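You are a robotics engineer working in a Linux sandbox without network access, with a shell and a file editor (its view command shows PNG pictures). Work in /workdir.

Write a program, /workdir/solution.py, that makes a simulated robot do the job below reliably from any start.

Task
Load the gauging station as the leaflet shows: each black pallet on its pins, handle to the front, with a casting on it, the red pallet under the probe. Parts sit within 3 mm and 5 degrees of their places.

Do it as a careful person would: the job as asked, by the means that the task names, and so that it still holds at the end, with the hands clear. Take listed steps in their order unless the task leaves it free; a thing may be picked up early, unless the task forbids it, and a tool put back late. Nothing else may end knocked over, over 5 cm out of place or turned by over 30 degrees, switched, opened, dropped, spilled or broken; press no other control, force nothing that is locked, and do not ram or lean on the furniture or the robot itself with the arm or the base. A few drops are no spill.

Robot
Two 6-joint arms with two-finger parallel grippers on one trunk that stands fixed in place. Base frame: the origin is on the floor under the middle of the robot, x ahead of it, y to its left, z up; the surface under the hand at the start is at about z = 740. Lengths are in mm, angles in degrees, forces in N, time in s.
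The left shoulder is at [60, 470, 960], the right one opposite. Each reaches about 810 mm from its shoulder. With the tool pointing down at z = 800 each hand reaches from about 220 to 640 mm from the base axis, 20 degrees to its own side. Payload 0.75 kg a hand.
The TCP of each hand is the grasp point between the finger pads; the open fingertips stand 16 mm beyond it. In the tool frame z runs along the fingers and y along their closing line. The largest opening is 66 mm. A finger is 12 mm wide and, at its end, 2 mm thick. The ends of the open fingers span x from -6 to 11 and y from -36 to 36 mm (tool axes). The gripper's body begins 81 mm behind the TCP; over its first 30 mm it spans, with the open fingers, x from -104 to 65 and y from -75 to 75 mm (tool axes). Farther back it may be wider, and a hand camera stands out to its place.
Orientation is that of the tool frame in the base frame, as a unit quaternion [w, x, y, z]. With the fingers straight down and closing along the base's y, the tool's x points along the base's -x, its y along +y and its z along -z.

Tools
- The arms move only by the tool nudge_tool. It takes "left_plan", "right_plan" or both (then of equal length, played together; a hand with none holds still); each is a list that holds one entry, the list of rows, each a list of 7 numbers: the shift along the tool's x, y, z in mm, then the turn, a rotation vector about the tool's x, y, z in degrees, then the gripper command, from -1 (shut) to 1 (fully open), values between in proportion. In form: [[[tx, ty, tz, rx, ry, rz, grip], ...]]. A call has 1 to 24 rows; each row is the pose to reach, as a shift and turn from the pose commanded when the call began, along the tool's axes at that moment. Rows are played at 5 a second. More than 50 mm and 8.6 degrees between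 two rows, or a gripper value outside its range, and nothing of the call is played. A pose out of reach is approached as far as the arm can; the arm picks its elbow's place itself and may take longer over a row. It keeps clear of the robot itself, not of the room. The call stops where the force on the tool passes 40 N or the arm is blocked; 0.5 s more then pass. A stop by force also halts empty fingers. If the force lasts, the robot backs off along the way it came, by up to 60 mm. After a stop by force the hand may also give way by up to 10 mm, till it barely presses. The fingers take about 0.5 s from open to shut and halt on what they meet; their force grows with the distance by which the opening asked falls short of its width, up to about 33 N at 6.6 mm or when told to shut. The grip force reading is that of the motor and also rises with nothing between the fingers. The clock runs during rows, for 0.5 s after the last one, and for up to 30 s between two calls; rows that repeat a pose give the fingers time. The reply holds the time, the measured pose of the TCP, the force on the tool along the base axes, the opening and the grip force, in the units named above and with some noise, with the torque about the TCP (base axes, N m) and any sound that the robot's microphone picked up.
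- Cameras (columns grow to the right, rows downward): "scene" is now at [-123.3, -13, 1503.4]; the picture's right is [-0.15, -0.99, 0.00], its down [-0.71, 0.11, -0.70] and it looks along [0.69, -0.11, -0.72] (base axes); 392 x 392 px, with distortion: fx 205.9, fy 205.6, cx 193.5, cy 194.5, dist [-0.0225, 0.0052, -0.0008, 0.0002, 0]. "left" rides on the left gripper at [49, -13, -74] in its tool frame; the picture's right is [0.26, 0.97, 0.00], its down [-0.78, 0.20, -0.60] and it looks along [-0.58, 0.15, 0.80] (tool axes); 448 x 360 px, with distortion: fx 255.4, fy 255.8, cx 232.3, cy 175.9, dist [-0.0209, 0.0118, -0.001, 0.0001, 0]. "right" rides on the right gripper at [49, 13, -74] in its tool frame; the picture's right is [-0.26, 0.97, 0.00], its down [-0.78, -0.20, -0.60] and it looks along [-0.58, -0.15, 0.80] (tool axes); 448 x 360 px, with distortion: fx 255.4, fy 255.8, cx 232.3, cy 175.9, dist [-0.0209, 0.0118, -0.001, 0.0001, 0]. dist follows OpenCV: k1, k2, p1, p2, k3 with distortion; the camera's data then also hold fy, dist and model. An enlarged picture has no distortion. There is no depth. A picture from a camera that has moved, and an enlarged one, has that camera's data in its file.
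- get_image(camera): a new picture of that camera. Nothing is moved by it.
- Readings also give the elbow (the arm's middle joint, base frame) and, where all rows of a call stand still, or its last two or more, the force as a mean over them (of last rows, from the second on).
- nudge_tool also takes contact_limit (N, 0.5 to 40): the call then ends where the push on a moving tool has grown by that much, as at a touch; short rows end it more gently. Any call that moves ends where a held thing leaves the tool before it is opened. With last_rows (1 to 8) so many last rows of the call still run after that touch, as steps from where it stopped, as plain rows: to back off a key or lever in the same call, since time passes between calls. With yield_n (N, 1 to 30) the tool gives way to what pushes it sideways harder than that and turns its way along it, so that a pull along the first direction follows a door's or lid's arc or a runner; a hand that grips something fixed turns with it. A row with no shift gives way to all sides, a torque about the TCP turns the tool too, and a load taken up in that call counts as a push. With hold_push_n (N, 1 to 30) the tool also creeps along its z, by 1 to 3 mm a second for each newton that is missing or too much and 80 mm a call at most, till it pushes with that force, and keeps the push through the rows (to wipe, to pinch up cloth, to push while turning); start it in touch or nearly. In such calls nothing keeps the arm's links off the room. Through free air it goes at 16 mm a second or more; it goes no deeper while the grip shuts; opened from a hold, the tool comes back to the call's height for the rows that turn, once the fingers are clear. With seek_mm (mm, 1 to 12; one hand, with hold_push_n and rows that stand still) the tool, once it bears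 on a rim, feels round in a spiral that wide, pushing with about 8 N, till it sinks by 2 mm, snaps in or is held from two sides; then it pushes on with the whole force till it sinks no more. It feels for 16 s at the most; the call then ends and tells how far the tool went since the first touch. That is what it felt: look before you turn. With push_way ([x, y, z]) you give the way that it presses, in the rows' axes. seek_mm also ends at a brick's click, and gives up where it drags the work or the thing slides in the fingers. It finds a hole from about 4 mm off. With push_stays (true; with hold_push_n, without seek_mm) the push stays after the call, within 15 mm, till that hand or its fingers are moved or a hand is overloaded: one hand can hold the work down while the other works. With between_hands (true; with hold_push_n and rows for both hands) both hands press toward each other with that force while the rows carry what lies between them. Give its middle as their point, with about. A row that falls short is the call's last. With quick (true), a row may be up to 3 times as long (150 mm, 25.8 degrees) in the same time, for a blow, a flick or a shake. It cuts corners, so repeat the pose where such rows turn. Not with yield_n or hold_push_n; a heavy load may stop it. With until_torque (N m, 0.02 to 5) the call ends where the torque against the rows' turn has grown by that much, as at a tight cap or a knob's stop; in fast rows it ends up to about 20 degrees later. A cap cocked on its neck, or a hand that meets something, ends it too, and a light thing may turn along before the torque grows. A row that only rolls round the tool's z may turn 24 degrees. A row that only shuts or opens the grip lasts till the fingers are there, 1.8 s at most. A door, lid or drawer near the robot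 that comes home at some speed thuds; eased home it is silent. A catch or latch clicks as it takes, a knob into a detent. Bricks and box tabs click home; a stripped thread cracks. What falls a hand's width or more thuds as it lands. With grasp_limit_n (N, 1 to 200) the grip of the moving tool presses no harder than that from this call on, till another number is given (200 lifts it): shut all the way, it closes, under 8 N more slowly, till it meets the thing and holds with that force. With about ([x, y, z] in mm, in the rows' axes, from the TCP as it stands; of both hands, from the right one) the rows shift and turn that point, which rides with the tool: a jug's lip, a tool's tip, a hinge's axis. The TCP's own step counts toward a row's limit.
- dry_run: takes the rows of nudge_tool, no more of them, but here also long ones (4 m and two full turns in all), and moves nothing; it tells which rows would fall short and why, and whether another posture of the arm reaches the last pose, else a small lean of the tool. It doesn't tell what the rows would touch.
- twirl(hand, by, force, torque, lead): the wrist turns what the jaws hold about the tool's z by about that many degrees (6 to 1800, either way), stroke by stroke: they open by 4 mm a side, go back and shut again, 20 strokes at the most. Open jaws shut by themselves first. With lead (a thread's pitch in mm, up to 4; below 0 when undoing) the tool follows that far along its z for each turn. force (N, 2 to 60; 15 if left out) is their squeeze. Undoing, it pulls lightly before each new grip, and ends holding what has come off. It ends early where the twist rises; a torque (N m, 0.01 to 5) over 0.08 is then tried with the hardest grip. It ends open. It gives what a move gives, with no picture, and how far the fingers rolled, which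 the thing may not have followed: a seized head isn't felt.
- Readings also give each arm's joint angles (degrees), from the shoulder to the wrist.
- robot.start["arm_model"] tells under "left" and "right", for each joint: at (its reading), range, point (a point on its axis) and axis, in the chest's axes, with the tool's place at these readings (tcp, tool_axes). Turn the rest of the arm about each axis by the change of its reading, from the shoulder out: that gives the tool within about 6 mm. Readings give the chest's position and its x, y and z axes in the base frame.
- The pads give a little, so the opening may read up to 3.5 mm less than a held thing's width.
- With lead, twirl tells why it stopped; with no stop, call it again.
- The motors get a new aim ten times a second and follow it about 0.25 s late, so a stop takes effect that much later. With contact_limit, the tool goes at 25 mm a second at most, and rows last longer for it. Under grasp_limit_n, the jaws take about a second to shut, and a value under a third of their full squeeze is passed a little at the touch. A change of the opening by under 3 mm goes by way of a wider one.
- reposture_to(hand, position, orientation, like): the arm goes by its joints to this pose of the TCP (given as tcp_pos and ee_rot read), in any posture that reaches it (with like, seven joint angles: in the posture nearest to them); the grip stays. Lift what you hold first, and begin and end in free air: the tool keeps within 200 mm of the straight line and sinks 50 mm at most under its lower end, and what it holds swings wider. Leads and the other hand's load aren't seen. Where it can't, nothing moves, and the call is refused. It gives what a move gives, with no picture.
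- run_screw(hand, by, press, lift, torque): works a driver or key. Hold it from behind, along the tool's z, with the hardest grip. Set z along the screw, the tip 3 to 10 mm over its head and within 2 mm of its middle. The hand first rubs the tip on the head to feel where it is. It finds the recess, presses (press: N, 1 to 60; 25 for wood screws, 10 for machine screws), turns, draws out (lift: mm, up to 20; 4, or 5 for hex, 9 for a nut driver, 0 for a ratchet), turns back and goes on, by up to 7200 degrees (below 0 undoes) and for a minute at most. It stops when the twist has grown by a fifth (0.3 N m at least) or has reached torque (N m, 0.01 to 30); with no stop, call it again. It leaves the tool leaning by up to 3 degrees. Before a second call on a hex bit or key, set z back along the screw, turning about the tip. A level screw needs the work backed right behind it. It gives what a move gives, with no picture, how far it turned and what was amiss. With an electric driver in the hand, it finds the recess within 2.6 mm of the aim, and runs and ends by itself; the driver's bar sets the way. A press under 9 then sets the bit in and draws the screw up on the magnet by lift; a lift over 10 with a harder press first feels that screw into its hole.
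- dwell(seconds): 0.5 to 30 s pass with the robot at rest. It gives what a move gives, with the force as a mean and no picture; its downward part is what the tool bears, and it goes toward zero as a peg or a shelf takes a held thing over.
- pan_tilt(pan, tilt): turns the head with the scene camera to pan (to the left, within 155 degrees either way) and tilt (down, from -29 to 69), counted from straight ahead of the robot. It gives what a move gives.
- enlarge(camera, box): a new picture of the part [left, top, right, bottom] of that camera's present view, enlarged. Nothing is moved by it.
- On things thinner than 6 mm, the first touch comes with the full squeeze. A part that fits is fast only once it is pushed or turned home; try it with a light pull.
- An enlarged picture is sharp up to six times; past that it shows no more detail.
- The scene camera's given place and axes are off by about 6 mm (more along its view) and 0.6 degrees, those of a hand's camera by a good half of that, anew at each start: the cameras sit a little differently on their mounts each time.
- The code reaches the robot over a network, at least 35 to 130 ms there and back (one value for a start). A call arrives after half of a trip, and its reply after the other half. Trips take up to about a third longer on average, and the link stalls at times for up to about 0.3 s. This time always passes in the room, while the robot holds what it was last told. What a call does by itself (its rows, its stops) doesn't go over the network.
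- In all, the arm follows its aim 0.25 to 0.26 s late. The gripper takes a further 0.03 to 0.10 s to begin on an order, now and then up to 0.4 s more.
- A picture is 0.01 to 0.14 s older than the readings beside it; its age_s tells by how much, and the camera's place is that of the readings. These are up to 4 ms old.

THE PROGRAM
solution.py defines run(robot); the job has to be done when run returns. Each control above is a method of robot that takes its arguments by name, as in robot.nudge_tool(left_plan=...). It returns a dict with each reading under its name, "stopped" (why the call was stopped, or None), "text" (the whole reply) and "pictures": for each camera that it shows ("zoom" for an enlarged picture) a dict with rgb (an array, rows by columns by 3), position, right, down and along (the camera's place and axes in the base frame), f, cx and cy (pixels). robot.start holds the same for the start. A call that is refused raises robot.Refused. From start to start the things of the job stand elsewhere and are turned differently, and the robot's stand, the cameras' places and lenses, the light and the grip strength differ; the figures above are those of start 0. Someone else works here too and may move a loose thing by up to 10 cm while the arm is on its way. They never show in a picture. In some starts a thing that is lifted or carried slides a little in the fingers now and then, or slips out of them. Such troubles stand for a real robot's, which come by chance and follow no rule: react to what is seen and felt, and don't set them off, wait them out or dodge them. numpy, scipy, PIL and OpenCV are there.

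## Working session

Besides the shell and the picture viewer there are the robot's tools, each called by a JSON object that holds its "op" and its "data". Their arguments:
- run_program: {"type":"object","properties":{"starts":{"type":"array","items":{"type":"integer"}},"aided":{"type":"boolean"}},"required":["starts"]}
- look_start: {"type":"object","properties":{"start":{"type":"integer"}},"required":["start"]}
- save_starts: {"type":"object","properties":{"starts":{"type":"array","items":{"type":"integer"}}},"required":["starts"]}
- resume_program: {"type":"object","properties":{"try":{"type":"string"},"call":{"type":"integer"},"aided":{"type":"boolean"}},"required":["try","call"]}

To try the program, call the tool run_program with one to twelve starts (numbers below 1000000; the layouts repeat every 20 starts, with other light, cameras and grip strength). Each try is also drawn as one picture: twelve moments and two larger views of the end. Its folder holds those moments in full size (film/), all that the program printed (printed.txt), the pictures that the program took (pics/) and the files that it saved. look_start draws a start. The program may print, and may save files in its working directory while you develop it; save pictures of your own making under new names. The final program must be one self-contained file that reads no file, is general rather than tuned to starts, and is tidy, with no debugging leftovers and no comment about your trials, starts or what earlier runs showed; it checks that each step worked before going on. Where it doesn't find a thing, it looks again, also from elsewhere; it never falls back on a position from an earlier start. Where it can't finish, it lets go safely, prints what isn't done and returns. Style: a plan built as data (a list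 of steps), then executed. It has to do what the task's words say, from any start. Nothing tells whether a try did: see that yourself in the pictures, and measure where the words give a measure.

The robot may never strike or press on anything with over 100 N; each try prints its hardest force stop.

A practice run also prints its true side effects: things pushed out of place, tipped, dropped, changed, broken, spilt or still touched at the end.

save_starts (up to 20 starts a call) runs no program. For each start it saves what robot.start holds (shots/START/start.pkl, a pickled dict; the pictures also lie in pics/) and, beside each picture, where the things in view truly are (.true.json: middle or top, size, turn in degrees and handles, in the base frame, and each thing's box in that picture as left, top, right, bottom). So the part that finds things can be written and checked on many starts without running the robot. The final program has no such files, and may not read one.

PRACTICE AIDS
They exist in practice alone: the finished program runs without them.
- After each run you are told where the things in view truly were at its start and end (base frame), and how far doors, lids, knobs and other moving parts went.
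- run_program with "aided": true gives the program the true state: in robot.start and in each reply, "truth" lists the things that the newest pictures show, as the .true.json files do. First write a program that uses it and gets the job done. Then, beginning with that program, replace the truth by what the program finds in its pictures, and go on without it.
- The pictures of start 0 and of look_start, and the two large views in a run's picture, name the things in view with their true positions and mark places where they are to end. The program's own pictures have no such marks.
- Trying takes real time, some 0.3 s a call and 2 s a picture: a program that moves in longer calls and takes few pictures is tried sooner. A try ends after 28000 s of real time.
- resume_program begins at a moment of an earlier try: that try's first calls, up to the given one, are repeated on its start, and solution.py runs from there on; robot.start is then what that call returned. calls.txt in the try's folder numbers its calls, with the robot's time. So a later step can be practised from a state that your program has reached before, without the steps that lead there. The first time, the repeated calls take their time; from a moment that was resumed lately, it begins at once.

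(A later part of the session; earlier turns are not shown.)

```bash
cd /workdir && cat src/g_plan.py
```

```text
# ---------------------------------------------------------------- room to move

MARGIN = 32.0  # kept on the way, where the hand's place is known from the motors alone


def body_clearance(hand, place, things, limit):
    """How near the gripper's body and the arm come to the things and the table."""
    elbow, wrist, _ = hand.links(hand.joints(place))
    body, arm = apply(place, GRIPPER.skin), np.vstack([np.linspace(end, elbow, 10) for end in (hand.shoulder, wrist)])
    return min(nearest(body, things, limit), body[:, 2].min() - TABLE_Z, nearest(arm, things, limit + 38) - 38)


def platform_clearance(hand, place, limit):
    """The robot keeps its hands off its platform by their readings, and as if they were fully open."""
    return PLATFORM.distance(apply(hand.reading(place), np.vstack([GRIPPER.skin, fingers_shape(FULL_OPENING).skin])), limit)


def clearance(hand, place, things, limit=MARGIN):
    """How near the hand, its arm and its load come to anything."""
    points = apply(place, fingers_shape(round(hand.width)).skin)
    if hand.load:
        points = np.vstack([points, apply(place @ hand.hold, hand.load.shape.skin)])
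    return min(body_clearance(hand, place, things, limit), platform_clearance(hand, place, limit),
               nearest(points, things, limit), PLATFORM.distance(points, limit), points[:, 2].min() - TABLE_Z)


def raised(hand, place, height):
    """A place lifted to a height and drawn in toward the shoulder as far as the arm's reach asks."""
    if height <= place[2, 3]:
        return place
    place = shifted(place, z=height - place[2, 3])
    inward = hand.shoulder[:2] - (place[:2, 3] - WRIST_TO_TCP * place[:2, 2])
    for _ in range(40):
        if hand.joints(place)[2] > JOINT_RANGE[2, 0] + 4:
            break
        place = shifted(place, *(5 * inward / norm(inward)))
    return place


def standoff(place, distance):
    """A place back from another, half along the fingers and half upward."""
    way = [0, 0, 1] - place[:3, 2]
    return shifted(place, *(distance * way / norm(way)))


def sweep(hand, first, last, keep_level):
    """A smooth way between two places, by the joints or with the load kept level; empty if there is none."""
    start, end = hand.joints(first), hand.joints(last)
    span = max(gap(first, last)[0] / 22, np.abs((end - start) / [2.5, 2.5, 3, 5, 5, 6]).max())
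    shares = eased(1 + int(1.5 * span))
    path = [hand.pose_at(start + share * (end - start)) for share in shares]
    if not keep_level:
        return path
    yaw = yaw_of(last @ inv(first))
    for swing in (yaw, yaw - 360 * np.sign(yaw)):
        lean = rotvec(turn((0, 0, -swing)) @ last[:3, :3] @ first[:3, :3].T)
        turns = [turn((0, 0, share * swing)) @ turn(share * lean) @ first[:3, :3] for share in shares]
        level_path = [frame(place[:3, 3] + WRIST_TO_TCP * (axes[:, 2] - place[:3, 2]), axes) for place, axes in zip(path, turns)]
        leeway = hand.leeway([first] + level_path)
        if np.abs(np.diff(hand.joints(np.array([first] + level_path)), axis=0)).max() < 12 \
                and leeway.min() > min(0, leeway[0], leeway[-1]) - 1:
            return level_path
    return []


# A way's height, and its middle stop: how far along, how much of the turn is done, and how far toward the robot.
DETOURS = sorted(itertools.product((0, 830, 860, 900, 950, 1000, 1060, 1130),
                                   [(0, 0, 0), *itertools.product((0.2, 0.6, 0.9, 1.15), (0, 0.5, 1), (70, 130, 190))]),
                 key=lambda detour: max(detour[0], 800) + 0.3 * detour[1][2])


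def route(hand, start, goal, things, keep_level=False):
    """The lowest way from start to goal that keeps the margin, as far as its ends do; empty if there is none."""
    ends, lifts = [(end, clearance(hand, end, things)) for end in (start, goal)], {}

    def is_clear(place):
        wanted = min([MARGIN] + [room + 0.15 * gap(place, end)[0] for end, room in ends])
        return clearance(hand, place, things) > wanted - 4

    for height, (share, turned, pull) in DETOURS:
        if 0 < height <= min(start[2, 3], goal[2, 3]):
            continue
        if height not in lifts:
            lifts[height] = [raised(hand, start, height), raised(hand, goal, height)]
        stops = lifts[height]
        if pull:
            position = blend(*stops, share)[:3, 3] - [pull, 0, 0]
            position[2] = max(stop[2, 3] for stop in stops)
            stops = [stops[0], frame(position, blend(*stops, turned)[:3, :3]), stops[1]]
        if not all(stop is start or stop is goal or hand.leeway(stop) > -3 and is_clear(stop) for stop in stops):
            continue
        legs = [sweep(hand, first, last, keep_level) for first, last in zip([start] + stops, stops + [goal]) if first is not last]
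        path = [place for leg in legs for place in leg]
        if all(legs) and all(map(is_clear, path[4::8] + path[::8] + path[2::4])):
            return path
    return []


# ---------------------------------------------------------------- where to watch from

def lookouts(hand, centre, scenes, obstacles):
    """Places from which the hand's camera sees much of each scene (things, and others before them), the best first."""
    choices = []
    for distance, slope, heading in itertools.product((220, 270, 330, 400), (25, 38, 50, 60), range(0, 360, 15)):
        axes = tool(heading, slope)
        camera = frame(centre - distance * axes[:, 2], axes)
        turns = [axes @ turn((0, 0, spin)) @ turn((0, 14, 0)) for spin in range(-150, 151, 30)]
        places = [frame(camera[:3, 3] - each @ hand.mount[:3, 3], each) for each in turns]
        places = [(leeway, place) for leeway, place in zip(hand.leeway(places), places) if leeway > 3]
        if places and nearest(camera[None, :3, 3], obstacles, 60) >= 60:
            seen = [outlines(things, others, camera)[:, :3] for things, others in scenes]
            seen = [points[norm(points - centre, axis=1) < 170] for points in seen]
            for leeway, place in places:
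                counts = np.array([min(hand.in_view(place, points), 160) for points in seen])
                choices.append((counts.min() * counts.mean() * min(leeway + 40, 60) * (130 - slope) / max(distance, 300), place))
    for _, place in sorted(choices, key=lambda choice: -choice[0]):
        if clearance(hand, place, obstacles, 50) >= 50:
            yield place


# ---------------------------------------------------------------- choosing grips

@dataclass(eq=False)
class Grip:
    """A way to hold a kind of thing."""
    pose: np.ndarray  # the tool's, in the thing's frame
    liking: float
    opening: float
    width: tuple  # what the fingers read when they hold it


@dataclass
class Handling:
    """How a kind of thing is held and brought to its seat."""
    grips: list
    makeshifts: list  # weaker grips, only to get it out of an awkward place
    turns: list  # the turns about its z that leave it the same
    entry: float  # how high over its seat it meets the pins or the spigot
    last: float  # to what height over its seat it is lowered
    play: float  # how far the fingers may hold it tilted on its seat
    approach: list  # (x, z) from its seat: where it is looked at on its way in


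def pallet_grips(x, z, liking, opening, width, lean=0, most=50, headings=(-90, 90)):
    """Fingers that close along a pallet's length, unless headings turn them, so that its weight can't swing it.

    Their ends are at x and z; they tilt to the side by up to most, and lean back toward the handle's end."""
    grips = []
    for heading, tilt in itertools.product(headings, range(-most, most + 1, 10)):
        axes = turn((0, -lean, 0)) @ tool(heading, tilt)
        tips = np.array([x, 0, z + 4.5 * abs(np.sin(np.radians(tilt)))])
        grips.append(Grip(frame(tips - axes @ FINGERTIP, axes), liking * (1 - abs(tilt) / 250), opening, width))
    return grips


def casting_grip(tilt, depth, liking):
    """Castings are held across their wall, between the lugs."""
    axes = tool(0, tilt)
    return Grip(frame([0, 0, depth] - axes @ (FINGERTIP - [0, 0, 6]), axes), liking * (1 - abs(tilt) / 200), FULL_OPENING, (45, 58))


def pallet_handling(z, liking, opening, width, approach):
    """Pallets are held by the ends of their handle, or by the round fitting on their top."""
    grips = pallet_grips(-69.2, 15.8, 1.0, FULL_OPENING, (55, 60)) + pallet_grips(0, z, liking, opening, width)
    grips += pallet_grips(-68.2, 10.0, 0.7, FULL_OPENING, (58.5, 64), lean=17, most=20)
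    makeshifts = pallet_grips(0, z, liking / 2, opening, width, headings=(0, 45, 135, 180, -135, -45))
    return Handling(grips, makeshifts, [0], PIN_HEIGHT, -2, 3.5, approach)


HANDLING = {
    "black": pallet_handling(21.5, 0.7, 28, (14, 19), [(0, 42), (0, 11)]),
    "red": pallet_handling(21, 0.9, 54, (36, 42), [(-105, 32), (-55, 14), (0, 11)]),
    "casting": Handling([casting_grip(tilt, *kind) for tilt in range(-50, 51, 10) for kind in ((10, 1.0), (15, 0.7))], [],
                        list(range(0, 360, LUG_PITCH)), SPIGOT_TOP - BOSS_TOP, 0.5, 15, [(0, 44), (0, 17)]),
}
LOOK_DISTANCES = (80, 28)  # from where a hand looks at what it is about to grip
STRAIGHT_UP = [(0, 0, 38)]


def way_out(thing, things):
    """Shifts that lead a thing into free air: straight up, or sideways where the probe's bridge stands over it."""
    def room(stops):
        return min(apart(thing.moved(shift), things[:1], 6)
                   for first, last in zip(stops, stops[1:]) for shift in np.linspace(first, last, 10))

    if room([(0, 0, 25), (0, 0, 110)]) > 1:
        return STRAIGHT_UP
    rise, along = np.array([0, 0, max(0, 11 - fall(thing, things))]), things[0].pose[:3, 1]
    return max(([rise, rise + side * 55 * along, rise + side * 110 * along + [0, 0, 18]] for side in (-1, 1)), key=room)


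@dataclass
class Hold:
    """A way to hold a thing where it is taken or left."""
    hand: Hand
    grip: Grip
    pose: np.ndarray  # the thing's
    way: list  # shifts from there into free air
    seating: bool = False
    score: float = 1.0

    @property
    def place(self):
        return self.pose @ self.grip.pose

    @property
    def hover(self):
        return shifted(self.place, *self.way[-1])

    def room(self, things):
        """From 0 to 1, how much room the hand has for it."""
        hand, place = self.hand, self.place
        places = [place, standoff(place, LOOK_DISTANCES[0])] + [shifted(place, *shift) for shift in self.way]
        score = min(1.0, hand.leeway(places).min() / 18)
        for place in places:
            if score > 0:
                fingers = apply(place, fingers_shape(self.grip.opening).skin)
                score = min(score, (platform_clearance(hand, place, 27) - 3) / 24, (nearest(fingers, things, 11) - 2) / 9,
                            (fingers[:, 2].min() - TABLE_Z + 5) / 3, (body_clearance(hand, place, things, 30) - 6) / 24)
        return score


def holds(hands, kind, pose, way, things, seating):
    """All holds that have room, for any of the thing's like poses."""
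    handling, found = HANDLING[kind], []
    for hand, grip, yaw in itertools.product(hands, handling.grips + handling.makeshifts * (not seating), handling.turns):
        hold = Hold(hand, grip, pose @ level(0, 0, 0, yaw), way, seating)
        hold.score = grip.liking * hold.room(things)
        if hold.score > 0:
            found.append(hold)
    return found


def direct_moves(takes, leaves):
    """(score, take, leave) for each pair of holds with one grip."""
    def score(take, leave):
        worse, better = sorted((take.score, leave.score))
        return worse * (1 + 0.1 * better - gap(take.pose, leave.pose)[1] / 900)

    return [(score(take, leave), take, leave) for take in takes for leave in leaves
            if take.hand is leave.hand and take.grip is leave.grip]


def relay_moves(thing, takes, leaves, things, count=6):
    """The same for moves to a free spot on the table, from where one of the leaves' grips leads on."""
    centres = [apply(things[0].pose, (x, y, 0)) for x in range(-220, 81, 30) for y in range(-520, 351, 30)]
    centres = [centre for centre in centres if centre[0] > 270 and nearest(centre[None] + [0, 0, 10], things, 65) >= 65]
    if not (takes and leaves and centres):
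        return []
    turns = HANDLING[thing.kind].turns
    spots = np.array([[level(*centre, yaw) for yaw in range(0, 360, 20)] for centre in centres])
    firsts, seconds = (np.array([np.minimum(hold.score, hold.hand.leeway(spots @ hold.grip.pose) / 22) for hold in each])
                       for each in (takes, leaves))
    onward = np.max([np.roll(seconds.max(axis=0), yaw // 20, axis=1) for yaw in turns], axis=0)
    hopes = np.minimum(firsts.max(axis=0), onward) * (1 - norm(spots[..., :3, 3] - thing.pose[:3, 3], axis=-1) / 1500)
    moves = []
    for index in np.argsort(-hopes, axis=None)[:1500]:
        where = np.unravel_index(index, hopes.shape)
        spot, take = spots[where], takes[firsts[:, where[0], where[1]].argmax()]
        if hopes[where] < 0.03 or sum(move[0] > hopes[where] - 0.15 for move in moves) >= count:
            break
        if nearest(apply(spot, thing.shape.skin), things, 25) < 25:
            continue
        leave = Hold(take.hand, take.grip, spot, STRAIGHT_UP)
        score, rooms = min(hopes[where], leave.room(things)), []
        for yaw in turns if score > 0 else []:
            second = seconds[:, where[0], (where[1] + yaw // 20) % hopes.shape[1]]
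            best = leaves[second.argmax()]
            rooms.append(min(second.max(), Hold(best.hand, best.grip, spot @ level(0, 0, 0, yaw), STRAIGHT_UP).room(things)))
        if max(rooms, default=0) > 0:
            moves.append((min(score, max(rooms)) * (1 - gap(take.pose, spot)[1] / 900), take, leave))
    return moves
```

```bash
cd /workdir && cat src/h_cell.py src/z_run.py
```

```text
# ---------------------------------------------------------------- the work

PATCH = Shape([arc(0, 0, 10, radius, DARK, count=50) for radius in (30, 70, 110)])  # a patch of the table to look at


def is_home(thing, seat, camera, tilt=3.5):
    """Whether a part is on its seat: not beside it, and not up on the pins or the spigot.

    A picture tells less along the line of sight than across it."""
    off, sight = inv(seat) @ thing.pose, apply(inv(seat), camera[:3, 3])
    along, across = abs(off[:3, 3] @ sight) / norm(sight), norm(np.cross(off[:3, 3], sight)) / norm(sight)
    limits = 5, 2.2, 0.4 * HANDLING[thing.kind].entry, tilt, 3.5
    return np.less((along, across, off[2, 3], tilt_of(off), abs(yaw_of(off))), limits).all()


class Cell:
    """The two hands and the moves that load the station."""

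    def __init__(self, robot, plan):
        self.plan, self.layout = plan, Layout(robot)
        self.hands = [Hand(robot, "left"), Hand(robot, "right")]
        self.shifts = []  # how far the hands were seen to be from their readings
        self.blamed = []  # hands and places that have failed
        self.relayed = np.zeros(3)  # where a part was last set down on its way

    def steps_left(self):
        return [step for step in self.plan if step not in self.layout.seated]

    def other(self, hand):
        return self.hands[hand is self.hands[0]]

    def obstacles(self, hand):
        return self.layout.besides(hand.load, self.other(hand).load) + self.other(hand).parts()

    def failures(self, hand, place, distance=15, angle=14):
        """How often it has failed near this place."""
        return sum(hand is each and np.less(gap(place, there), (distance, angle)).all() for each, there in self.blamed)

    # ---- getting about

    def prepare(self):
        for hand in self.hands:
            hand.go(hand.rest, 40)
            for yaw in (25, -25):  # another background for the fingers
                if hand.calibrate():
                    break
                hand.go(hand.rest @ level(0, 0, 0, yaw))
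            hand.reposture(hand.rest)
        self.layout.find_station()

    def trust_readings(self, hand):
        """Take a hand to be off its readings by no more than is usual."""
        hand.shift, hand.twist = np.median(self.shifts or [np.zeros(3)], axis=0), np.eye(3)

    def travel(self, hand, goal, path=None):
        things = self.obstacles(hand)
        path = path or hand.load and route(hand, hand.place, goal, things, True) or route(hand, hand.place, goal, things)
        if not path:
            raise Trouble(f"the {hand.name} hand has no free way", hand, goal)
        arrived = hand.follow([hand.reading(place) for place in path])
        self.check_grip(hand)
        if not arrived:
            raise Trouble(f"the {hand.name} hand didn't get to its place", hand, goal)

    def park(self, hand):
        for _ in range(4):
            try:
                if gap(hand.pose, hand.rest)[0] > 30:
                    self.travel(hand, shifted(hand.rest, *hand.shift))
                break
            except Trouble as trouble:
                print(trouble)
                hand.move(raised(hand, hand.place, hand.place[2, 3] + 40), 8, free=False)
        self.trust_readings(hand)
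        if hand.opening != FULL_OPENING:
            hand.grip(FULL_OPENING)
        hand.reposture(hand.rest)

    def post(self, hand, centre, scenes, obstacles):
        """Bring a hand to where its camera sees the scenes well; false if there is no such place."""
        places = itertools.islice(lookouts(hand, centre, scenes, obstacles), 60)
        for place in sorted(places, key=lambda place: self.failures(hand, place, 70, 180))[:15]:
            path = route(hand, hand.place, place, self.obstacles(hand))
            if path:
                self.travel(hand, place, path)
                return True
        return False

    # ---- knowing where the things are

    def survey(self):
        """Look at the whole table from the head, then with a hand's camera while a part is missing."""
        layout = self.layout
        layout.review()
        for centre in layout.hiding_places():
            if any(map(layout.lacks, PARTS)):
                self.look_round(centre)
        layout.confirm_steps()
        note('things', ' '.join(t.kind[0] + '*' * (t in layout.seated.values()) + '?' * bool(t in layout.loose() and is_askew(t)) for t in layout.things))  # DBG

    def look_round(self, centre):
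        layout, hand = self.layout, min(self.hands, key=lambda each: norm(each.shoulder - centre))
        try:
            if self.post(hand, centre, [([Thing("patch", frame(centre), PATCH)], layout.things)], self.obstacles(hand)):
                view = hand.look()
                with contextlib.suppress(Trouble):
                    hand.sight([view], layout.landmarks(), layout.besides(*layout.landmarks()), frame(centre), 45)
                view.pose = hand.camera
                layout.search(view, hand.parts()[1:2])
                debug('round', view, [(t.shape, inv(view.pose) @ t.pose) for t in layout.things])  # DBG
        except Trouble as trouble:
            print(trouble)
        self.park(hand)

    # ---- one part from one place to another

    def choose(self, thing, takes, to_seat):
        """The best of the takes, with a hold to leave the part: on its seat if it may go there, or else on the table."""
        layout, things = self.layout, self.layout.besides(thing)
        seat = layout.seat_of(next(step for step in self.steps_left() if step.kind == thing.kind))
        x, z = HANDLING[thing.kind].approach[0]
        leaves = holds(self.hands, thing.kind, seat, [seat[:3, :3] @ (x, 0, z)], things if to_seat else things[:1], True)
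        for group in (takes, leaves):
            scores = np.array([hold.score * 0.4 ** self.failures(hold.hand, hold.place) for hold in group])
            for hold, score in zip(group, scores):
                hold.raw = score  # DBG
                hold.score = score / scores.max()
        moves = direct_moves(takes, leaves) if to_seat else []
        if max((move[0] for move in moves), default=0) < 0.45:
            moves += [(0.6 * score, take, leave) for score, take, leave in relay_moves(thing, takes, leaves, things)]
        for score, take, leave in sorted(moves, key=lambda move: -move[0])[:10]:
            laden = copy.copy(take.hand)
            laden.carry(thing, take.grip)
            if route(laden, take.hover, leave.hover, things + self.other(take.hand).parts(), True):
                note('move', thing.kind, laden.name, round(score, 2), 'raw', round(take.raw, 2), 'grip z', take.grip.pose[:3, 2], 'at', take.grip.pose[0, 3].round(), 'seat' if leave.seating else leave.pose[:2, 3], 'from', six(thing.pose))  # DBG
                return take, leave
        return None

    def approach(self, thing, hold):
        """Bring the open fingers round a part, as the hand's own camera sees it."""
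        hand, layout = hold.hand, self.layout
        self.travel(hand, standoff(hold.place, LOOK_DISTANCES[0]))
        for distance, reach in zip(LOOK_DISTANCES, (45, 10)):
            if distance < LOOK_DISTANCES[0]:
                hand.move(standoff(hold.place, distance))
            before = hand.place
            try:
                hand.sight([hand.look()], [thing], layout.besides(thing), thing.pose, reach)
                if gap(before, hand.place)[0] > 0.8 * reach or norm(rotvec(hand.twist)) > 14:
                    thing.pose, hand.place = before @ inv(hand.place) @ thing.pose, before
                    raise Trouble(f"the {NOUNS[thing.kind]} isn't where it was seen")
            except Trouble as trouble:
                layout.doubted.append(thing)
                raise Trouble(str(trouble), hand, hold.place)
        if not is_askew(thing):
            self.shifts.append(hand.shift)
            self.trust_readings(self.other(hand))
        if not hand.can_reach(hand.reading(hold.place)):
            raise Trouble(f"the {hand.name} hand can't reach the {NOUNS[thing.kind]} that way", hand, hold.place)
        hand.grip(hold.grip.opening)
        hand.move(standoff(hold.place, 8), 8)
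        for _ in range(3):
            hand.move(hold.place, 4, free=False)
            note('   at grip', six(inv(hold.pose) @ hand.place @ hand_hold(hold)))  # DBG
            if gap(hand.place, hold.place)[0] < 2.5:
                break
        if gap(hand.place, hold.place)[0] > 4.5:
            raise Trouble(f"the {hand.name} hand doesn't get round the {NOUNS[thing.kind]}", hand, hold.place)

    def take(self, thing, hold):
        hand, (low, high) = hold.hand, hold.grip.width
        thing.pose = hold.pose
        self.approach(thing, hold)
        hand.grip(0)
        note('   width', hand.width)  # DBG
        hand.carry(thing, hold.grip)
        start = hand.place
        if not low < hand.width < high:
            self.release(hand)
            raise Trouble(f"the fingers don't close rightly on the {NOUNS[thing.kind]}", hand, hold.place)
        if not self.lift(hand, hold.way):
            hand.move(start, 6, free=False)
            self.release(hand)
            raise Trouble(f"the {NOUNS[thing.kind]} doesn't come free", hand, hold.place)

    def lift(self, hand, way):
        start = hand.place
        risen = all(hand.move(shifted(start, *shift), 8) for shift in way)
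        self.check_grip(hand)
        return risen

    def check_grip(self, hand):
        """If the load has slipped out, it is to be looked for beneath the hand."""
        thing = hand.load
        if thing and hand.width < 6:
            thing.pose = hand.place @ hand.hold
            note('LOST at', six(thing.pose), 'width', hand.width)  # DBG
            self.layout.doubted.append(thing)
            hand.carry(None)
            raise Trouble(f"the {NOUNS[thing.kind]} has slipped out of the fingers")

    def release(self, hand):
        hand.load.pose = hand.place @ hand.hold
        hand.carry(None)
        hand.grip(hand.grasp.opening)
        hand.move(standoff(hand.place, LOOK_DISTANCES[0]), 8)

    def set_down(self, hold):
        hand, thing = hold.hand, hold.hand.load
        self.travel(hand, hold.hover)
        lowest = apply(hold.place @ hand.hold, thing.shape.skin)[:, 2].min() - TABLE_Z
        hand.move(shifted(hold.place, z=8 - lowest), 8)
        self.check_grip(hand)
        hand.move(shifted(hold.place, z=-3 - min(lowest, 2)), 3, free=False)
        self.release(hand)
        thing.pose, self.relayed = hold.pose, hold.pose[:3, 3]

    # ---- seating a part, while the other hand watches

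    def post_watcher(self, hold):
        hand, layout = hold.hand, self.layout
        ends, others = [hand.parts(), hand.parts(hold.place)], layout.besides(hand.load)
        scenes = [(parts[-1:], others + parts[:-1]) for parts in ends]
        scenes.append((layout.landmarks(), layout.besides(hand.load, *layout.landmarks()) + ends[0]))
        centre = np.mean([parts[-1].pose[:3, 3] for parts in ends], axis=0)
        obstacles = others + ends[0] + ends[1] + hand.parts(standoff(hold.place, LOOK_DISTANCES[0]))
        if not self.post(self.other(hand), centre, scenes, obstacles):
            raise Trouble("there is no place to watch from", hand, hold.place)

    def tie(self, hand, seat):
        """Tell the watching hand's place from the station, and the carrying hand's from its load."""
        watcher, landmarks = self.other(hand), self.layout.landmarks()
        others, view = self.layout.besides(hand.load, *landmarks), watcher.look()
        watcher.sight([view], landmarks, others + hand.parts(), seat, 45)
        self.watch(hand, 30)
        close = watcher.zoom(apply(seat, box(-60, 60, -50, 50, -22, 0)))
        watcher.sight([close, view], landmarks, others + hand.parts(), seat, 5)

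    def watch(self, hand, reach=15):
        """Tell a hand's place from where the other one sees its load, or else how the load has turned in it."""
        watcher, before, (*parts, carried) = self.other(hand), hand.place, hand.parts()
        seen = watcher.seek(carried, self.layout.besides(hand.load) + parts, reach)
        hand.place = seen @ inv(hand.hold)
        if norm(rotvec(hand.twist)) > 11:
            hand.place, hand.hold = before, inv(before) @ seen
            note('   TURNED', six(hand.hold @ hand.grasp.pose))  # DBG

    def post_and_tie(self, hold):
        hand, watcher = hold.hand, self.other(hold.hand)
        for _ in range(3):
            self.post_watcher(hold)
            places = hand.place, watcher.place
            try:
                return self.tie(hand, hold.pose)
            except Trouble as trouble:
                print(trouble)
                note('RETRY', trouble)  # DBG
                hand.place, watcher.place = places
                self.check_grip(hand)
                self.blamed.append((watcher, watcher.place))
        raise Trouble(f"the {NOUNS[hand.load.kind]} can't be watched going in", hand, hold.place)

    def insert(self, hold):
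        """Lower the load onto its pins or spigot, setting it right as the other hand sees it."""
        hand, seat, kind = hold.hand, hold.pose, hold.hand.load.kind
        handling = HANDLING[kind]
        entry, approach = handling.entry, handling.approach

        def offset():
            self.check_grip(hand)
            self.watch(hand)
            note('   LOAD', six(inv(seat) @ hand.place @ hand.hold), 'shift', hand.shift, 'twist', rotvec(hand.twist))  # DBG
            return inv(seat) @ hand.place @ hand.hold

        def bring(x, z, pace=6, **options):
            hand.move(seat @ frame((x, 0, z)) @ inv(hand.hold), pace, **options)
            return offset()

        def wiggle():
            circle = [(1.5 * np.cos(angle), 1.5 * np.sin(angle), -3) for angle in np.radians(np.arange(0, 720, 60))]
            hand.follow([hand.reading(seat @ frame(spot) @ inv(hand.hold)) for spot in circle + [(0, 0, -3)]], free=False)
            return offset()

        for x, z in approach:
            off = bring(x, z)
        for _ in range(12):
            if norm(off[:2, 3]) < 1.6 and norm(rotvec(off)) < 2 and off[2, 3] > entry - 1:
                off = bring(0, handling.last, 3, free=False)
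                if 0.4 * entry < off[2, 3] < entry + 1:
                    off = wiggle()
                if is_home(hand.parts()[-1], seat, self.other(hand).camera, handling.play):
                    return
            if gap(inv(hand.hold), hand.grasp.pose)[1] > 18:
                raise Trouble(f"the {NOUNS[kind]} has turned in the fingers", hand, hold.place)
            off = bring(*approach[-1], 4)
        raise Trouble(f"the {NOUNS[kind]} doesn't go in", hand, hold.place)

    def seat(self, step, hold):
        hand, watcher, thing = hold.hand, self.other(hold.hand), hold.hand.load
        self.travel(hand, hold.hover)
        self.post_and_tie(hold)
        self.insert(hold)
        self.release(hand)
        thing.pose = watcher.seek(thing, self.layout.besides(thing) + hand.parts(), 15)
        note('   FINAL', six(inv(hold.pose) @ thing.pose))  # DBG
        if not is_home(thing, hold.pose, watcher.camera):
            raise Trouble(f"the {NOUNS[thing.kind]} doesn't sit right")
        thing.pose, self.layout.seated[step] = hold.pose, thing
        self.park(watcher)

    def advance(self, step):
        """One move toward a step. Parts that lie askew come first, from the top down; then the fitting ones."""
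        layout = self.layout
        askew = sorted(filter(is_askew, layout.loose()), key=lambda thing: -thing.points[:, 2].mean())
        fitting = [thing for thing in layout.loose() if thing.kind == step.kind and thing not in askew]
        for thing in askew + sorted(fitting, key=lambda thing: (norm(thing.pose[:3, 3] - self.relayed) > 30, thing.pose[1, 3])):
            things, seated = layout.besides(thing), Thing(step.kind, layout.seat_of(step))
            to_seat = thing.kind == step.kind and apart(seated, [other for other in askew if other is not thing], 10) >= 10
            if to_seat or thing in askew:
                move = self.choose(thing, holds(self.hands, thing.kind, thing.pose, way_out(thing, things), things, False), to_seat)
                if move:
                    take, leave = move
                    self.take(thing, take)
                    if leave.seating:
                        self.seat(step, leave)
                    else:
                        self.set_down(leave)
                    return self.park(take.hand)
        raise Stuck(f"no {NOUNS[step.kind]} can be brought to its seat")

    # ---- after a mishap

    def put_away(self, hand):
        """Set the load on a free spot; failing that, lower it onto what lies beneath."""
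        thing, things = hand.load, self.layout.besides(hand.load)
        try:
            self.lift(hand, way_out(hand.parts()[-1], things))
            thing.pose = hand.place @ hand.hold
            move = self.choose(thing, [Hold(hand, hand.grasp, thing.pose, [(0, 0, 0)])], False)
            if move:
                self.set_down(move[1])
        except Trouble as trouble:
            print(trouble)
        if hand.load:
            hand.move(shifted(hand.place, z=-fall(hand.parts()[-1], things) - 2), 4, free=False)
            self.release(hand)

    def recover(self, trouble):
        """Put down what is still held, and get both hands out of the way."""
        if isinstance(trouble, Trouble) and trouble.blame:
            self.blamed.append(trouble.blame)
        for hand in sorted(self.hands, key=lambda each: each.load is not None):
            if hand.load:
                self.put_away(hand)
            elif gap(hand.pose, hand.rest)[0] > 30 and clearance(hand, hand.place, self.obstacles(hand)) < MARGIN:
                hand.move(standoff(hand.place, 40), 8)
            self.park(hand)


# ---------------------------------------------------------------- the plan

# As on the leaflet: the black pallets, then a casting on each, then the red pallet.
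PLAN = [Step("black", 2), Step("black", 1), Step("black", 0),
        Step("casting", 2), Step("casting", 1), Step("casting", 0),
        Step("red", 3)]
MOST_MOVES = 40


def run(robot):
    cell = Cell(robot, PLAN)
    try:
        cell.prepare()
        cell.survey()
        for _ in range(MOST_MOVES):
            if not cell.steps_left():
                break
            step = cell.steps_left()[0]
            note('=====', step, round(time.time() - T0), 'call', robot.calls)  # DBG
            try:
                cell.advance(step)
            except (Trouble, robot.Refused) as trouble:
                print(f"For the {step}: {trouble}.")
                note('TROUBLE', trouble)  # DBG
                cell.recover(trouble)
            cell.survey()
    except Stuck as reason:
        print(f"Giving up: {reason}.")
    for step in cell.steps_left():
        print(f"Not done: {step}.")
    if not cell.steps_left():
        print("The station is loaded.")
    note(round(time.time() - T0), round(time.process_time()))  # DBG
```

```bash
cd /workdir && cat src/d_arm.py src/e_survey.py
```

```text
# ---------------------------------------------------------------- the arms

UPPER_ARM, FOREARM, WRIST_TO_TCP = np.array([59.55, 0, 300]), 300.0, 199.7
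# Waist, shoulder, elbow and three wrist joints; clear of their ends and of the stretched elbow and wrist.
JOINT_RANGE = np.array([(-150, 150), (-95, 64), (32, 165), (-120, 120), (14, 120), (-167, 167)])
# Friction: how far each joint rests from its command after rising, and after falling.
JOINT_LAG = np.array([(-0.13, 0.25, -0.2, -0.15, -0.15, -0.1), (0.13, 2.9, 0.65, 0.1, 0.1, 0.15)])
# Under a black pallet's weight: degrees of sag, and of more friction, for each mm that a degree of the joint lifts it.
JOINT_SAG, LOAD_FRICTION = np.array([0, 0.077, 0.057, 0.27, 0.08, 1.3]), np.array([0, 0.03, 0.017, 0, 0, 0])
LAG_DOUBT = np.kron([[1, 0.4], [0.4, 1]], np.diag([0.04, 0.4, 0.2, 0.1, 0.1, 0.1]) ** 2)
FULL_OPENING = 66.0


def tool(yaw, tilt=0.0):
    """Tool axes with the fingers down, leaning by tilt toward the heading yaw."""
    return turn((0, 0, yaw)) @ turn((0, -tilt, 0)) @ np.diag([-1.0, 1, -1])


def quaternion(pose):
    return np.roll(Rotation.from_matrix(pose[:3, :3]).as_quat(), 1).tolist()


class Arm:
    """An arm with its gripper. Its poses are those that its motors read."""

    def __init__(self, robot, name):
        self.robot, self.name = robot, name
        self.side = 1 if name == "left" else -1
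        self.shoulder = np.array([60.0, 470.0 * self.side, 960.0])
        self.lag, self.doubt = JOINT_LAG.copy(), LAG_DOUBT.copy()
        self.opening = FULL_OPENING
        self.weight, self.weight_at = 0.0, np.zeros(3)  # what it carries, and where in the tool's frame
        self.read(robot.start)
        self.aim = self.pose

    def read(self, reply):
        axes = Rotation.from_quat(np.roll(reply[self.name + "_ee_rot"], -1)).as_matrix()
        self.pose = frame(reply[self.name + "_tcp_pos"], axes)
        self.width = reply[self.name + "_width"]

    def joints(self, pose):
        """The joint angles that give a pose, or each of many; the elbow is stretched where it is too far."""
        x, y, z = np.moveaxis(pose[..., :3, 3] - WRIST_TO_TCP * pose[..., :3, 2] - self.shoulder, -1, 0)
        upper, offset = norm(UPPER_ARM), np.arctan2(UPPER_ARM[0], UPPER_ARM[2])
        bend = np.arccos(np.clip((x * x + y * y + z * z - upper ** 2 - FOREARM ** 2) / (2 * upper * FOREARM), -1, 1))
        lean = np.arctan2(np.hypot(x, y), z) - np.arctan2(FOREARM * np.sin(bend), upper + FOREARM * np.cos(bend))
        waist, pitch = np.arctan2(y, x), lean + bend
        xs, ys, zs = (np.moveaxis(pose[..., row, :3], -1, 0) for row in range(3))
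        ahead, side = np.cos(waist) * xs + np.sin(waist) * ys, np.cos(waist) * ys - np.sin(waist) * xs
        down, along = np.cos(pitch) * ahead - np.sin(pitch) * zs, np.sin(pitch) * ahead + np.cos(pitch) * zs
        return np.degrees(np.stack([waist, lean - offset, bend + offset, np.arctan2(side[2], down[2]),
                                    np.arccos(np.clip(along[2], -1, 1)), np.arctan2(along[1], -along[0])], axis=-1))

    def links(self, joints):
        """The elbow's place, the wrist's place and the tool's pose at these joint angles."""
        axes = turn((0, 0, joints[0])) @ turn((0, joints[1], 0))
        elbow = self.shoulder + axes @ UPPER_ARM
        axes = axes @ turn((0, joints[2], 0))
        wrist = elbow + FOREARM * axes[:, 2]
        axes = axes @ turn((0, 0, joints[3])) @ turn((0, joints[4], 0)) @ turn((0, 0, joints[5]))
        return elbow, wrist, frame(wrist + WRIST_TO_TCP * axes[:, 2], axes)

    def pose_at(self, joints):
        return self.links(joints)[2]

    def leeway(self, pose):
        """How many degrees the nearest joint has left at a pose, or at each of many."""
        joints = self.joints(np.asarray(pose))
        return np.minimum(joints - JOINT_RANGE[:, 0], JOINT_RANGE[:, 1] - joints).min(axis=-1)

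    def play(self, aims, **options):
        """Command these poses, a row each or more; false if the robot stopped on the way."""
        rows = []
        for last, aim in zip([self.aim] + aims, aims):
            distance, angle = gap(last, aim)
            count = 1 + int(max(distance / 46, angle / 7.6))
            rows += [blend(last, aim, (k + 1) / count) for k in range(count)]
        grip = float(np.clip(2 * self.opening / FULL_OPENING - 1, -1, 1))
        while rows:
            count = len(list(itertools.takewhile(lambda row: gap(self.aim, row)[1] < 120, rows[:24])))
            steps = [inv(self.aim) @ row for row in rows[:count]]
            plan = [[*step[:3, 3].tolist(), *rotvec(step).tolist(), grip] for step in steps]
            reply = self.robot.nudge_tool(**{self.name + "_plan": [plan]}, **options)
            self.read(reply)
            if reply["stopped"] or "as far as the arm can" in reply["text"]:
                print(f"The {self.name} arm was stopped: {reply['stopped'] or 'out of reach'}")
                self.aim = self.pose
                return False
            self.aim, rows = rows[count - 1], rows[count:]
        return True

    def reach_share(self, joints):
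        """The shoulder's lag grows with the reach."""
        reach = norm(self.pose_at(joints)[:2, 3] - self.shoulder[:2])
        return np.array([1, (reach + 80) / 680, 1, 1, 1, 1])

    def sag(self, joints, way):
        """What the carried weight adds to the lag of joints that move this way."""
        if not self.weight:
            return np.zeros(6)
        height, *others = (apply(self.pose_at(joints + step), self.weight_at)[2] for step in (0, *np.eye(6)))
        lifts = self.weight * (np.array(others) - height)
        return -JOINT_SAG * lifts - LOAD_FRICTION * np.abs(lifts) * way

    def follow(self, path, free=True, **options):
        """Lead the tool along a path, each joint commanded ahead by its lag.

        At the end the commands ease off, so that the joints don't creep. In free air the lag is learnt."""
        start = at = self.joints(self.pose)
        way, aims = np.zeros(6), []
        for pose in path:
            step = self.joints(pose) - at
            step[np.abs(step) < 0.04] = 0
            at, way = at + step, np.where(step != 0, np.sign(step), way)
            lag = self.lag * self.reach_share(at)
            command = at - lag.mean(axis=0) + way * (lag[1] - lag[0]) / 2 - self.sag(at, way)
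            aims.append(self.pose_at(command))
        done = self.play(aims + [aims[-1]] * 3 + [self.pose_at(at - lag.mean(axis=0) - self.sag(at, 0))], **options)
        self.doubt += LAG_DOUBT * min(1, 0.005 + np.abs(at - start).max() / 100)
        if done and free:
            self.learn(command + self.sag(at, way), way)
        return done

    def learn(self, command, way):
        """A Kalman step: where the joints have come to rest tells their lag."""
        joints = self.joints(self.pose)
        nudged = [inv(self.pose) @ self.pose_at(joints + step) for step in np.eye(6)]
        slack = inv(np.transpose([[*pose[:3, 3], *rotvec(pose)] for pose in nudged])) * 0.35
        picks = np.hstack([np.diag((way * side > 0) * self.reach_share(joints)) for side in (1, -1)])
        noise = slack @ slack.T + np.diag(np.where(way != 0, 0.04 ** 2, 100))
        gain = self.doubt @ picks.T @ inv(picks @ self.doubt @ picks.T + noise)
        self.lag += (gain @ (joints - command - picks @ self.lag.ravel())).reshape(2, 6)
        self.doubt -= gain @ picks @ self.doubt

    def go(self, pose, pace=25.0, **options):
        """Straight to a pose, at about pace mm a row and slower toward the ends."""
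        distance, angle = gap(self.pose, pose)
        count = 1 + int(1.5 * max(distance / pace, angle / 5))
        return self.follow([blend(self.pose, pose, share) for share in eased(count)], **options)

    def can_reach(self, pose):
        step = inv(self.aim) @ pose
        plan = [[*step[:3, 3].tolist(), *rotvec(step).tolist(), 1]]
        return "fall short" not in self.robot.dry_run(**{self.name + "_plan": [plan]})["text"]

    def grip(self, opening):
        self.opening = opening
        self.play([self.aim] * 8)

    def reposture(self, pose):
        """Go to a nearby pose in free air, which also makes the commanded pose known exactly."""
        joints = self.joints(pose) * [-self.side, 1, 1, -self.side, 1, -self.side]
        try:
            self.read(self.robot.reposture_to(hand=self.name, position=pose[:3, 3].tolist(), orientation=quaternion(pose),
                                              like=np.insert(joints, 2, 0).tolist()))
            self.aim = pose
        except self.robot.Refused as refusal:
            print(f"The {self.name} arm stays as it is: {refusal}")

# ---------------------------------------------------------------- finding the things

AREA = box(190, 760, -700, 620, TABLE_Z, TABLE_Z + 60)  # where loose things are looked for
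COUNTS = {"station": 1, "leaflet": 1, "tray": 1, "red": 1, "black": 3, "casting": 3}
PARTS = ("red", "black", "casting")
NOUNS = {"station": "station", "red": "red pallet", "black": "black pallet", "casting": "casting"}
GOOD_SHARE = {"station": 0.7, "leaflet": 0.75, "tray": 0.45, "red": 0.74, "black": 0.74, "casting": 0.65}
# The enlarged parts of the scene camera's picture, as slopes: left, top, right, bottom.
TILES = [(-0.65, -0.65, 0.65, 0.1)] + [(left, -0.24, left + 0.58, 0.34) for left in (-0.85, -0.29, 0.27)]


def scene_view(robot):
    """A sharp view of the table from the head."""
    pictures = [robot.get_image(camera="scene")["pictures"]["scene"]]
    plain = View(pictures[0])
    for tile in TILES:
        pixels = np.clip(np.reshape(tile, (2, 2)) * plain.f + plain.centre, 0, plain.size - 1)
        pictures.append(robot.enlarge(camera="scene", box=pixels.astype(int).ravel().tolist())["pictures"]["zoom"])
    return mosaic(pictures, 700, np.array([-0.85, -0.55]), np.array([0.85, 0.34]))


def set_right(view, edges, slack, reaches):
    """Correct a view's pose by edges whose places in the room are known."""
    eye = frame(view.pose[:3, 3])
    seen = fit([view], Shape([moved_edges(edges, inv(eye))]), inv(view.pose) @ eye, slack=slack, reaches=reaches)
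    if seen.share > 0.5:
        view.pose = eye @ inv(seen.pose)


def spots(view, kind, count, found):
    """The places whose colours, seen from above, are most like such a thing's."""
    pitch, height, eye = 3.0, 22 if kind == "casting" else 14, view.pose[:3, 3]
    xs, ys = (np.arange(AREA[:, k].min(), AREA[:, k].max(), pitch) for k in (0, 1))
    grid = np.stack(np.broadcast_arrays(xs[:, None], ys, TABLE_Z + height), axis=-1)
    pixels = view.pixels(apply(inv(view.pose), grid))
    seen = view.shows(pixels) & ~PLATFORM.hides(eye, grid.reshape(-1, 3), 6).reshape(grid.shape[:2])
    if not seen.any():
        return []
    colours = view.colours(pixels, 1.0)
    table = np.median(colours[seen], axis=0)
    red, green, blue = np.moveaxis(np.where(seen[..., None], colours / table, 1), -1, 0)

    def disc(image, outer, inner=0.0):
        radii = norm(np.mgrid[-20:21, -20:21], axis=0) * pitch
        kernel = (inner <= radii) & (radii <= outer)
        return cv2.filter2D(image, -1, kernel / kernel.sum())

    if kind == "casting":
        likeness = 2 * disc(red, 26.5, 21) - disc(red, 19, 15) - disc(red, 37, 31)
    elif kind == "black":
        dark = np.clip(0.85 - np.max([red - 0.25, green, blue - 0.2], axis=0), 0, 0.25)
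        likeness = disc(dark, 42) - disc(dark, 60, 54) / 2
    else:
        likeness = disc({"red": red - green, "tray": blue - red}[kind], 45)
        if kind == "tray":
            likeness = cv2.GaussianBlur(likeness, (0, 0), 15)
    peaks = likeness == cv2.dilate(likeness, np.ones((13, 13)))
    places = grid[peaks][np.argsort(-likeness[peaks])][:8 * count]
    for thing in found:
        places = places[~thing.shape.hides(apply(inv(thing.pose), eye), apply(inv(thing.pose), places), 0)]
    return places[:count, :2]


def standing_guesses(view, kind, found):
    """Groups of poses that such a thing may have on the table, and how far (mm) from them it may be."""
    if kind == "station":
        return [[level(x, y, TABLE_Z, yaw) for yaw in range(-12, 13, 3)] for x in (440, 520, 600) for y in (-120, 0, 120)], 75
    if kind == "leaflet":
        station = found[0].pose
        return [[station @ level(x, y, 0, yaw) for yaw in range(-24, 25, 3)] for x in (120, 180) for y in (-120, -20, 80)], 65
    if kind == "tray":
        return [[level(x, y + along, TABLE_Z, yaw) for yaw in range(-40, 41, 5) for along in (-50, 0, 50)]
                for x, y in spots(view, kind, 2, [])], 40
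    if kind == "casting":
        return [[level(x, y, TABLE_Z + TRAY_FLOOR)] for x, y in spots(view, kind, 10, found)], 12
    return [[level(x, y, TABLE_Z, yaw) for yaw in range(0, 360, 10)] for x, y in spots(view, kind, 2 * COUNTS[kind] + 1, found)], 32


def fallen_guesses(thing, x, y, things):
    """Poses of a part that lies anyhow, x and y from where it was last."""
    middle, above = (thing.shape.low + thing.shape.high) / 2, thing.moved((x, y, 60))
    place = apply(above.pose, middle) - [0, 0, fall(above, things)]
    tilts = [turn(tilt * np.array([np.cos(way), np.sin(way), 0])) for tilt in range(0, 71, 14)
             for way in np.linspace(0, 2 * np.pi, 1 + round(25 * np.sin(np.radians(tilt))), endpoint=False)]
    yaws = [0] if thing.kind == "casting" else range(0, 360, 15)
    return [frame(place - axes @ middle, axes) for axes in (tilt @ turn((0, 0, yaw)) for tilt in tilts for yaw in yaws)]


def by_lugs(view, pose, screens):
    """A casting's pose turned about its axis to where the bright lugs show."""
    ring = visible_edges(LUG_RING, pose, screens)
    if len(ring) < 30:
        return pose
    red = view.colours(view.pixels(apply(pose, ring[:, :3]))[None], 0.8)[0, :, 0]
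    bright = np.clip(red - np.median(red), 0, None)
    waves = 360 / LUG_PITCH
    phase = np.angle((bright - bright.mean()) @ np.exp(1j * waves * np.arctan2(ring[:, 1], ring[:, 0])), deg=True)
    return pose @ level(0, 0, 0, phase / waves)


def is_askew(thing):
    """Whether it does other than stand on the table or in the tray."""
    return thing.kind in PARTS and (tilt_of(thing.pose) > (6 if thing.kind == "casting" else 3) or thing.pose[2, 3] > TABLE_Z + 9)


def rested(thing, eye, things):
    """A thing as the eye sees it, moved along the line of sight to where something bears it."""
    ray = (thing.pose[:3, 3] - eye) / norm(thing.pose[:3, 3] - eye)
    if is_askew(thing):
        depth = min(range(-20, 21), key=lambda depth: abs(apart(thing.moved(depth * ray), things, 12)) + abs(depth) / 4)
        thing = thing.moved(depth * ray)
    if is_askew(thing):
        return thing
    floor = TABLE_Z + TRAY_FLOOR * (thing.kind == "casting")
    return Thing(thing.kind, level(*eye + ray * (floor - eye[2]) / ray[2], yaw_of(thing.pose)))


def is_likely(thing, seen, things):
    """Whether a fit is to be believed. A part that lies askew must show more of itself, and lie on something."""
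    if thing.kind not in PARTS:
        return True
    if is_askew(thing):
        return seen.count >= (50 if thing.kind == "casting" else 70) and abs(apart(thing, things, 12)) < 7
    return seen.count >= 35


def slid(view, kind, guesses, reach, screens, found, count):
    """The best few guesses, each slid by up to reach mm to where it suits the view; in the camera's frame."""
    back = inv(view.pose)
    taken = [apply(back, thing.pose[:3, 3]) for thing in found if thing.kind == kind]
    reach_px = reach * view.f[0] / max((back @ guesses[0])[2, 3], 250)
    return search(view, SHAPES[kind], [back @ guess for guess in guesses], screens, reach_px, 1.5 + reach / 50, taken)[:count]


def find_standing(view, kind, found):
    """Fits of things of a kind that stand on the table."""
    (groups, reach), screens = standing_guesses(view, kind, found), screens_of(found, view.pose)
    slack = (30, 30, 30, 10, 10, 20) if kind in PARTS else (30, 30, 5, 0.6, 0.6, 20)
    return [fit([view], SHAPES[kind], pose, screens, slack=slack, reaches=(6, 4, 3, 2, 2))
            for group in groups for _, pose in slid(view, kind, group, reach, screens, found, 2)]


def find_fallen(view, thing, x, y, found):
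    """Fits of a part that has fallen. It may lie before the other things as well as behind, so they hide nothing."""
    return [fit([view], thing.shape, pose, slack=(30, 30, 30, 10, 10, 20), reaches=(6, 4, 3, 2, 2))
            for _, pose in slid(view, thing.kind, fallen_guesses(thing, x, y, found), 56, [], found, 250)]


def believed(view, kind, fits, found):
    """The things that such fits show, besides those already found; the best first."""
    screens, things = screens_of(found, view.pose), []
    fits = [fit([view], SHAPES[kind], by_lugs(view, seen.pose, screens) if kind == "casting" else seen.pose, screens,
                slack=(3, 3, 3, 1, 1, 3), reaches=(2, 2)) for seen in sorted(fits, key=lambda seen: -seen.merit)[:40]]
    fits.sort(key=lambda seen: -seen.merit)
    note('   find', kind, [(round(float(f.share), 2), f.count) for f in fits[:5]])  # DBG
    for seen in fits:
        thing = Thing(kind, view.pose @ seen.pose)
        if seen.share > GOOD_SHARE[kind] and all(gap(thing.pose, other.pose)[0] > 35 for other in things):
            thing = rested(thing, view.pose[:3, 3], found)
            thing.fit, thing.raw = seen, view.pose @ seen.pose  # DBG
            if is_likely(thing, seen, found) and all(gap(thing.pose, other.pose)[0] > 35 for other in found if other.kind == kind):
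                things.append(thing)
    return things


@dataclass(frozen=True)
class Step:
    """A part of that kind is to sit in that nest."""
    kind: str
    nest: int

    def __str__(self):
        where = ["in the left nest", "in the middle nest", "in the right nest", "under the probe"]
        return f"{NOUNS[self.kind]} {where[self.nest]}"


class Layout:
    """What is known of the things on the table."""

    def __init__(self, robot):
        self.robot = robot
        self.things = []  # the station first
        self.doubted = []  # things that may no longer be where they were
        self.seated = {}  # for each step that is done, its part
        self.eye = None  # the scene camera's pose, as the station shows it

    @property
    def station(self):
        return self.things[0]

    def besides(self, *things):
        return [thing for thing in self.things if thing not in things]

    def loose(self):
        return [thing for thing in self.besides(*self.seated.values()) if thing.kind in PARTS]

    def landmarks(self):
        return [self.station] + [thing for thing in self.seated.values() if thing.kind != "casting"]

    def lacks(self, kind):
        return COUNTS[kind] - sum(thing.kind == kind for thing in self.things)

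    def seat_of(self, step):
        return self.station.pose @ NESTS[step.nest] @ level(0, 0, BOSS_TOP if step.kind == "casting" else 0)

    def find_station(self):
        for pan in (0, 12, -12):
            self.robot.pan_tilt(pan=pan, tilt=50)
            view = scene_view(self.robot)
            set_right(view, PLATFORM_EDGE, (4, 4, 4, 0.4, 0.4, 0.4), (20, 14, 8, 4, 2))
            self.things = believed(view, "station", find_standing(view, "station", []), [])[:1]
            if self.things:
                set_right(view, outlines(self.things, [], view.pose), (8, 8, 8, 0.02, 0.02, 0.02), (3, 2, 2))
                self.eye = view.pose
                return
        raise Stuck("the station isn't to be seen")

    def shows(self, view, thing, before=()):
        """Whether a view shows a thing where it was; None if that place is hidden."""
        expected, screens = inv(view.pose) @ thing.pose, screens_of(self.besides(thing) + list(before), view.pose)
        if len(edge_image(view, visible_edges(thing.shape, expected, screens), expected)[0]) < 40:
            return None
        seen = fit([view], thing.shape, expected, screens, slack=(2, 2, 1, 0.5, 0.5, 2), reaches=(4, 3, 2))
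        note('check', thing.kind, round(seen.share, 2), seen.count, np.round(gap(seen.pose, expected), 1))  # DBG
        limit = 4 if thing.kind in PARTS else 8
        return bool(seen.share > GOOD_SHARE[thing.kind] - 0.13 and max(gap(seen.pose, expected)) < limit)

    def review(self):
        """Check all things from the head, and search for those that aren't where they were."""
        view = scene_view(self.robot)
        view.pose = self.eye
        self.doubted += [thing for thing in self.besides(self.station, *self.doubted) if self.shows(view, thing) is False]
        self.things = self.besides(*self.doubted)
        self.search(view)
        debug('survey', view, [(t.shape, inv(view.pose) @ t.pose) for t in self.things], k=1)  # DBG

    def search(self, view, before=()):
        """Search a view for what is lacking: standing anywhere, or lying anyhow near where it was."""
        def add(kind, fits, count):
            new = believed(view, kind, fits, self.things + list(before))[:count]
            for t in new: note('   found', kind, six(t.pose), round(t.fit.share, 2), t.fit.count, 'raw z', t.raw[2, 3].round(), 'tilt', tilt_of(t.raw).round())  # DBG
            self.things += new
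            if new:
                restore()

        def restore():
            for old in self.doubted:
                if self.lacks(old.kind) and old not in self.things and self.shows(view, old, before):
                    self.things.append(old)

        keep_search(self, view, before)  # DBG
        restore()
        for kind in COUNTS:
            if self.lacks(kind):
                add(kind, find_standing(view, kind, self.things + list(before)), self.lacks(kind))
        for x, y in [(0, 0), *(95 * turn((0, 0, yaw))[:2, 0] for yaw in range(0, 360, 60))]:
            for old in self.doubted:
                if old.kind in PARTS and self.lacks(old.kind) and old not in self.things:
                    add(old.kind, find_fallen(view, old, x, y, self.things), 1)
        self.things += [old for old in self.doubted if old.kind not in PARTS and self.lacks(old.kind)]
        self.doubted = [old for old in self.doubted if self.lacks(old.kind) and old not in self.things]

    def hiding_places(self):
        """Where a part that the head doesn't see may be: where it was, under the platform's edge, behind the station."""
        x, y = self.station.pose[:2, 3]
        places = [old.pose[:2, 3] for old in self.doubted] + [(230, y + along) for along in (0, -220, 220, -440, 440)]
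        places += [(x + ahead, y + along) for ahead, along in ((0, -240), (0, 0), (130, -240), (130, 0), (80, -480), (80, 330))]
        return [np.append(place, TABLE_Z) for place in places]

    def confirm_steps(self):
        """A step stays done while its part is in place, and a casting's while its pallet is."""
        for step, thing in list(self.seated.items()):
            if thing not in self.things or step.kind == "casting" and Step("black", step.nest) not in self.seated:
                del self.seated[step]
```

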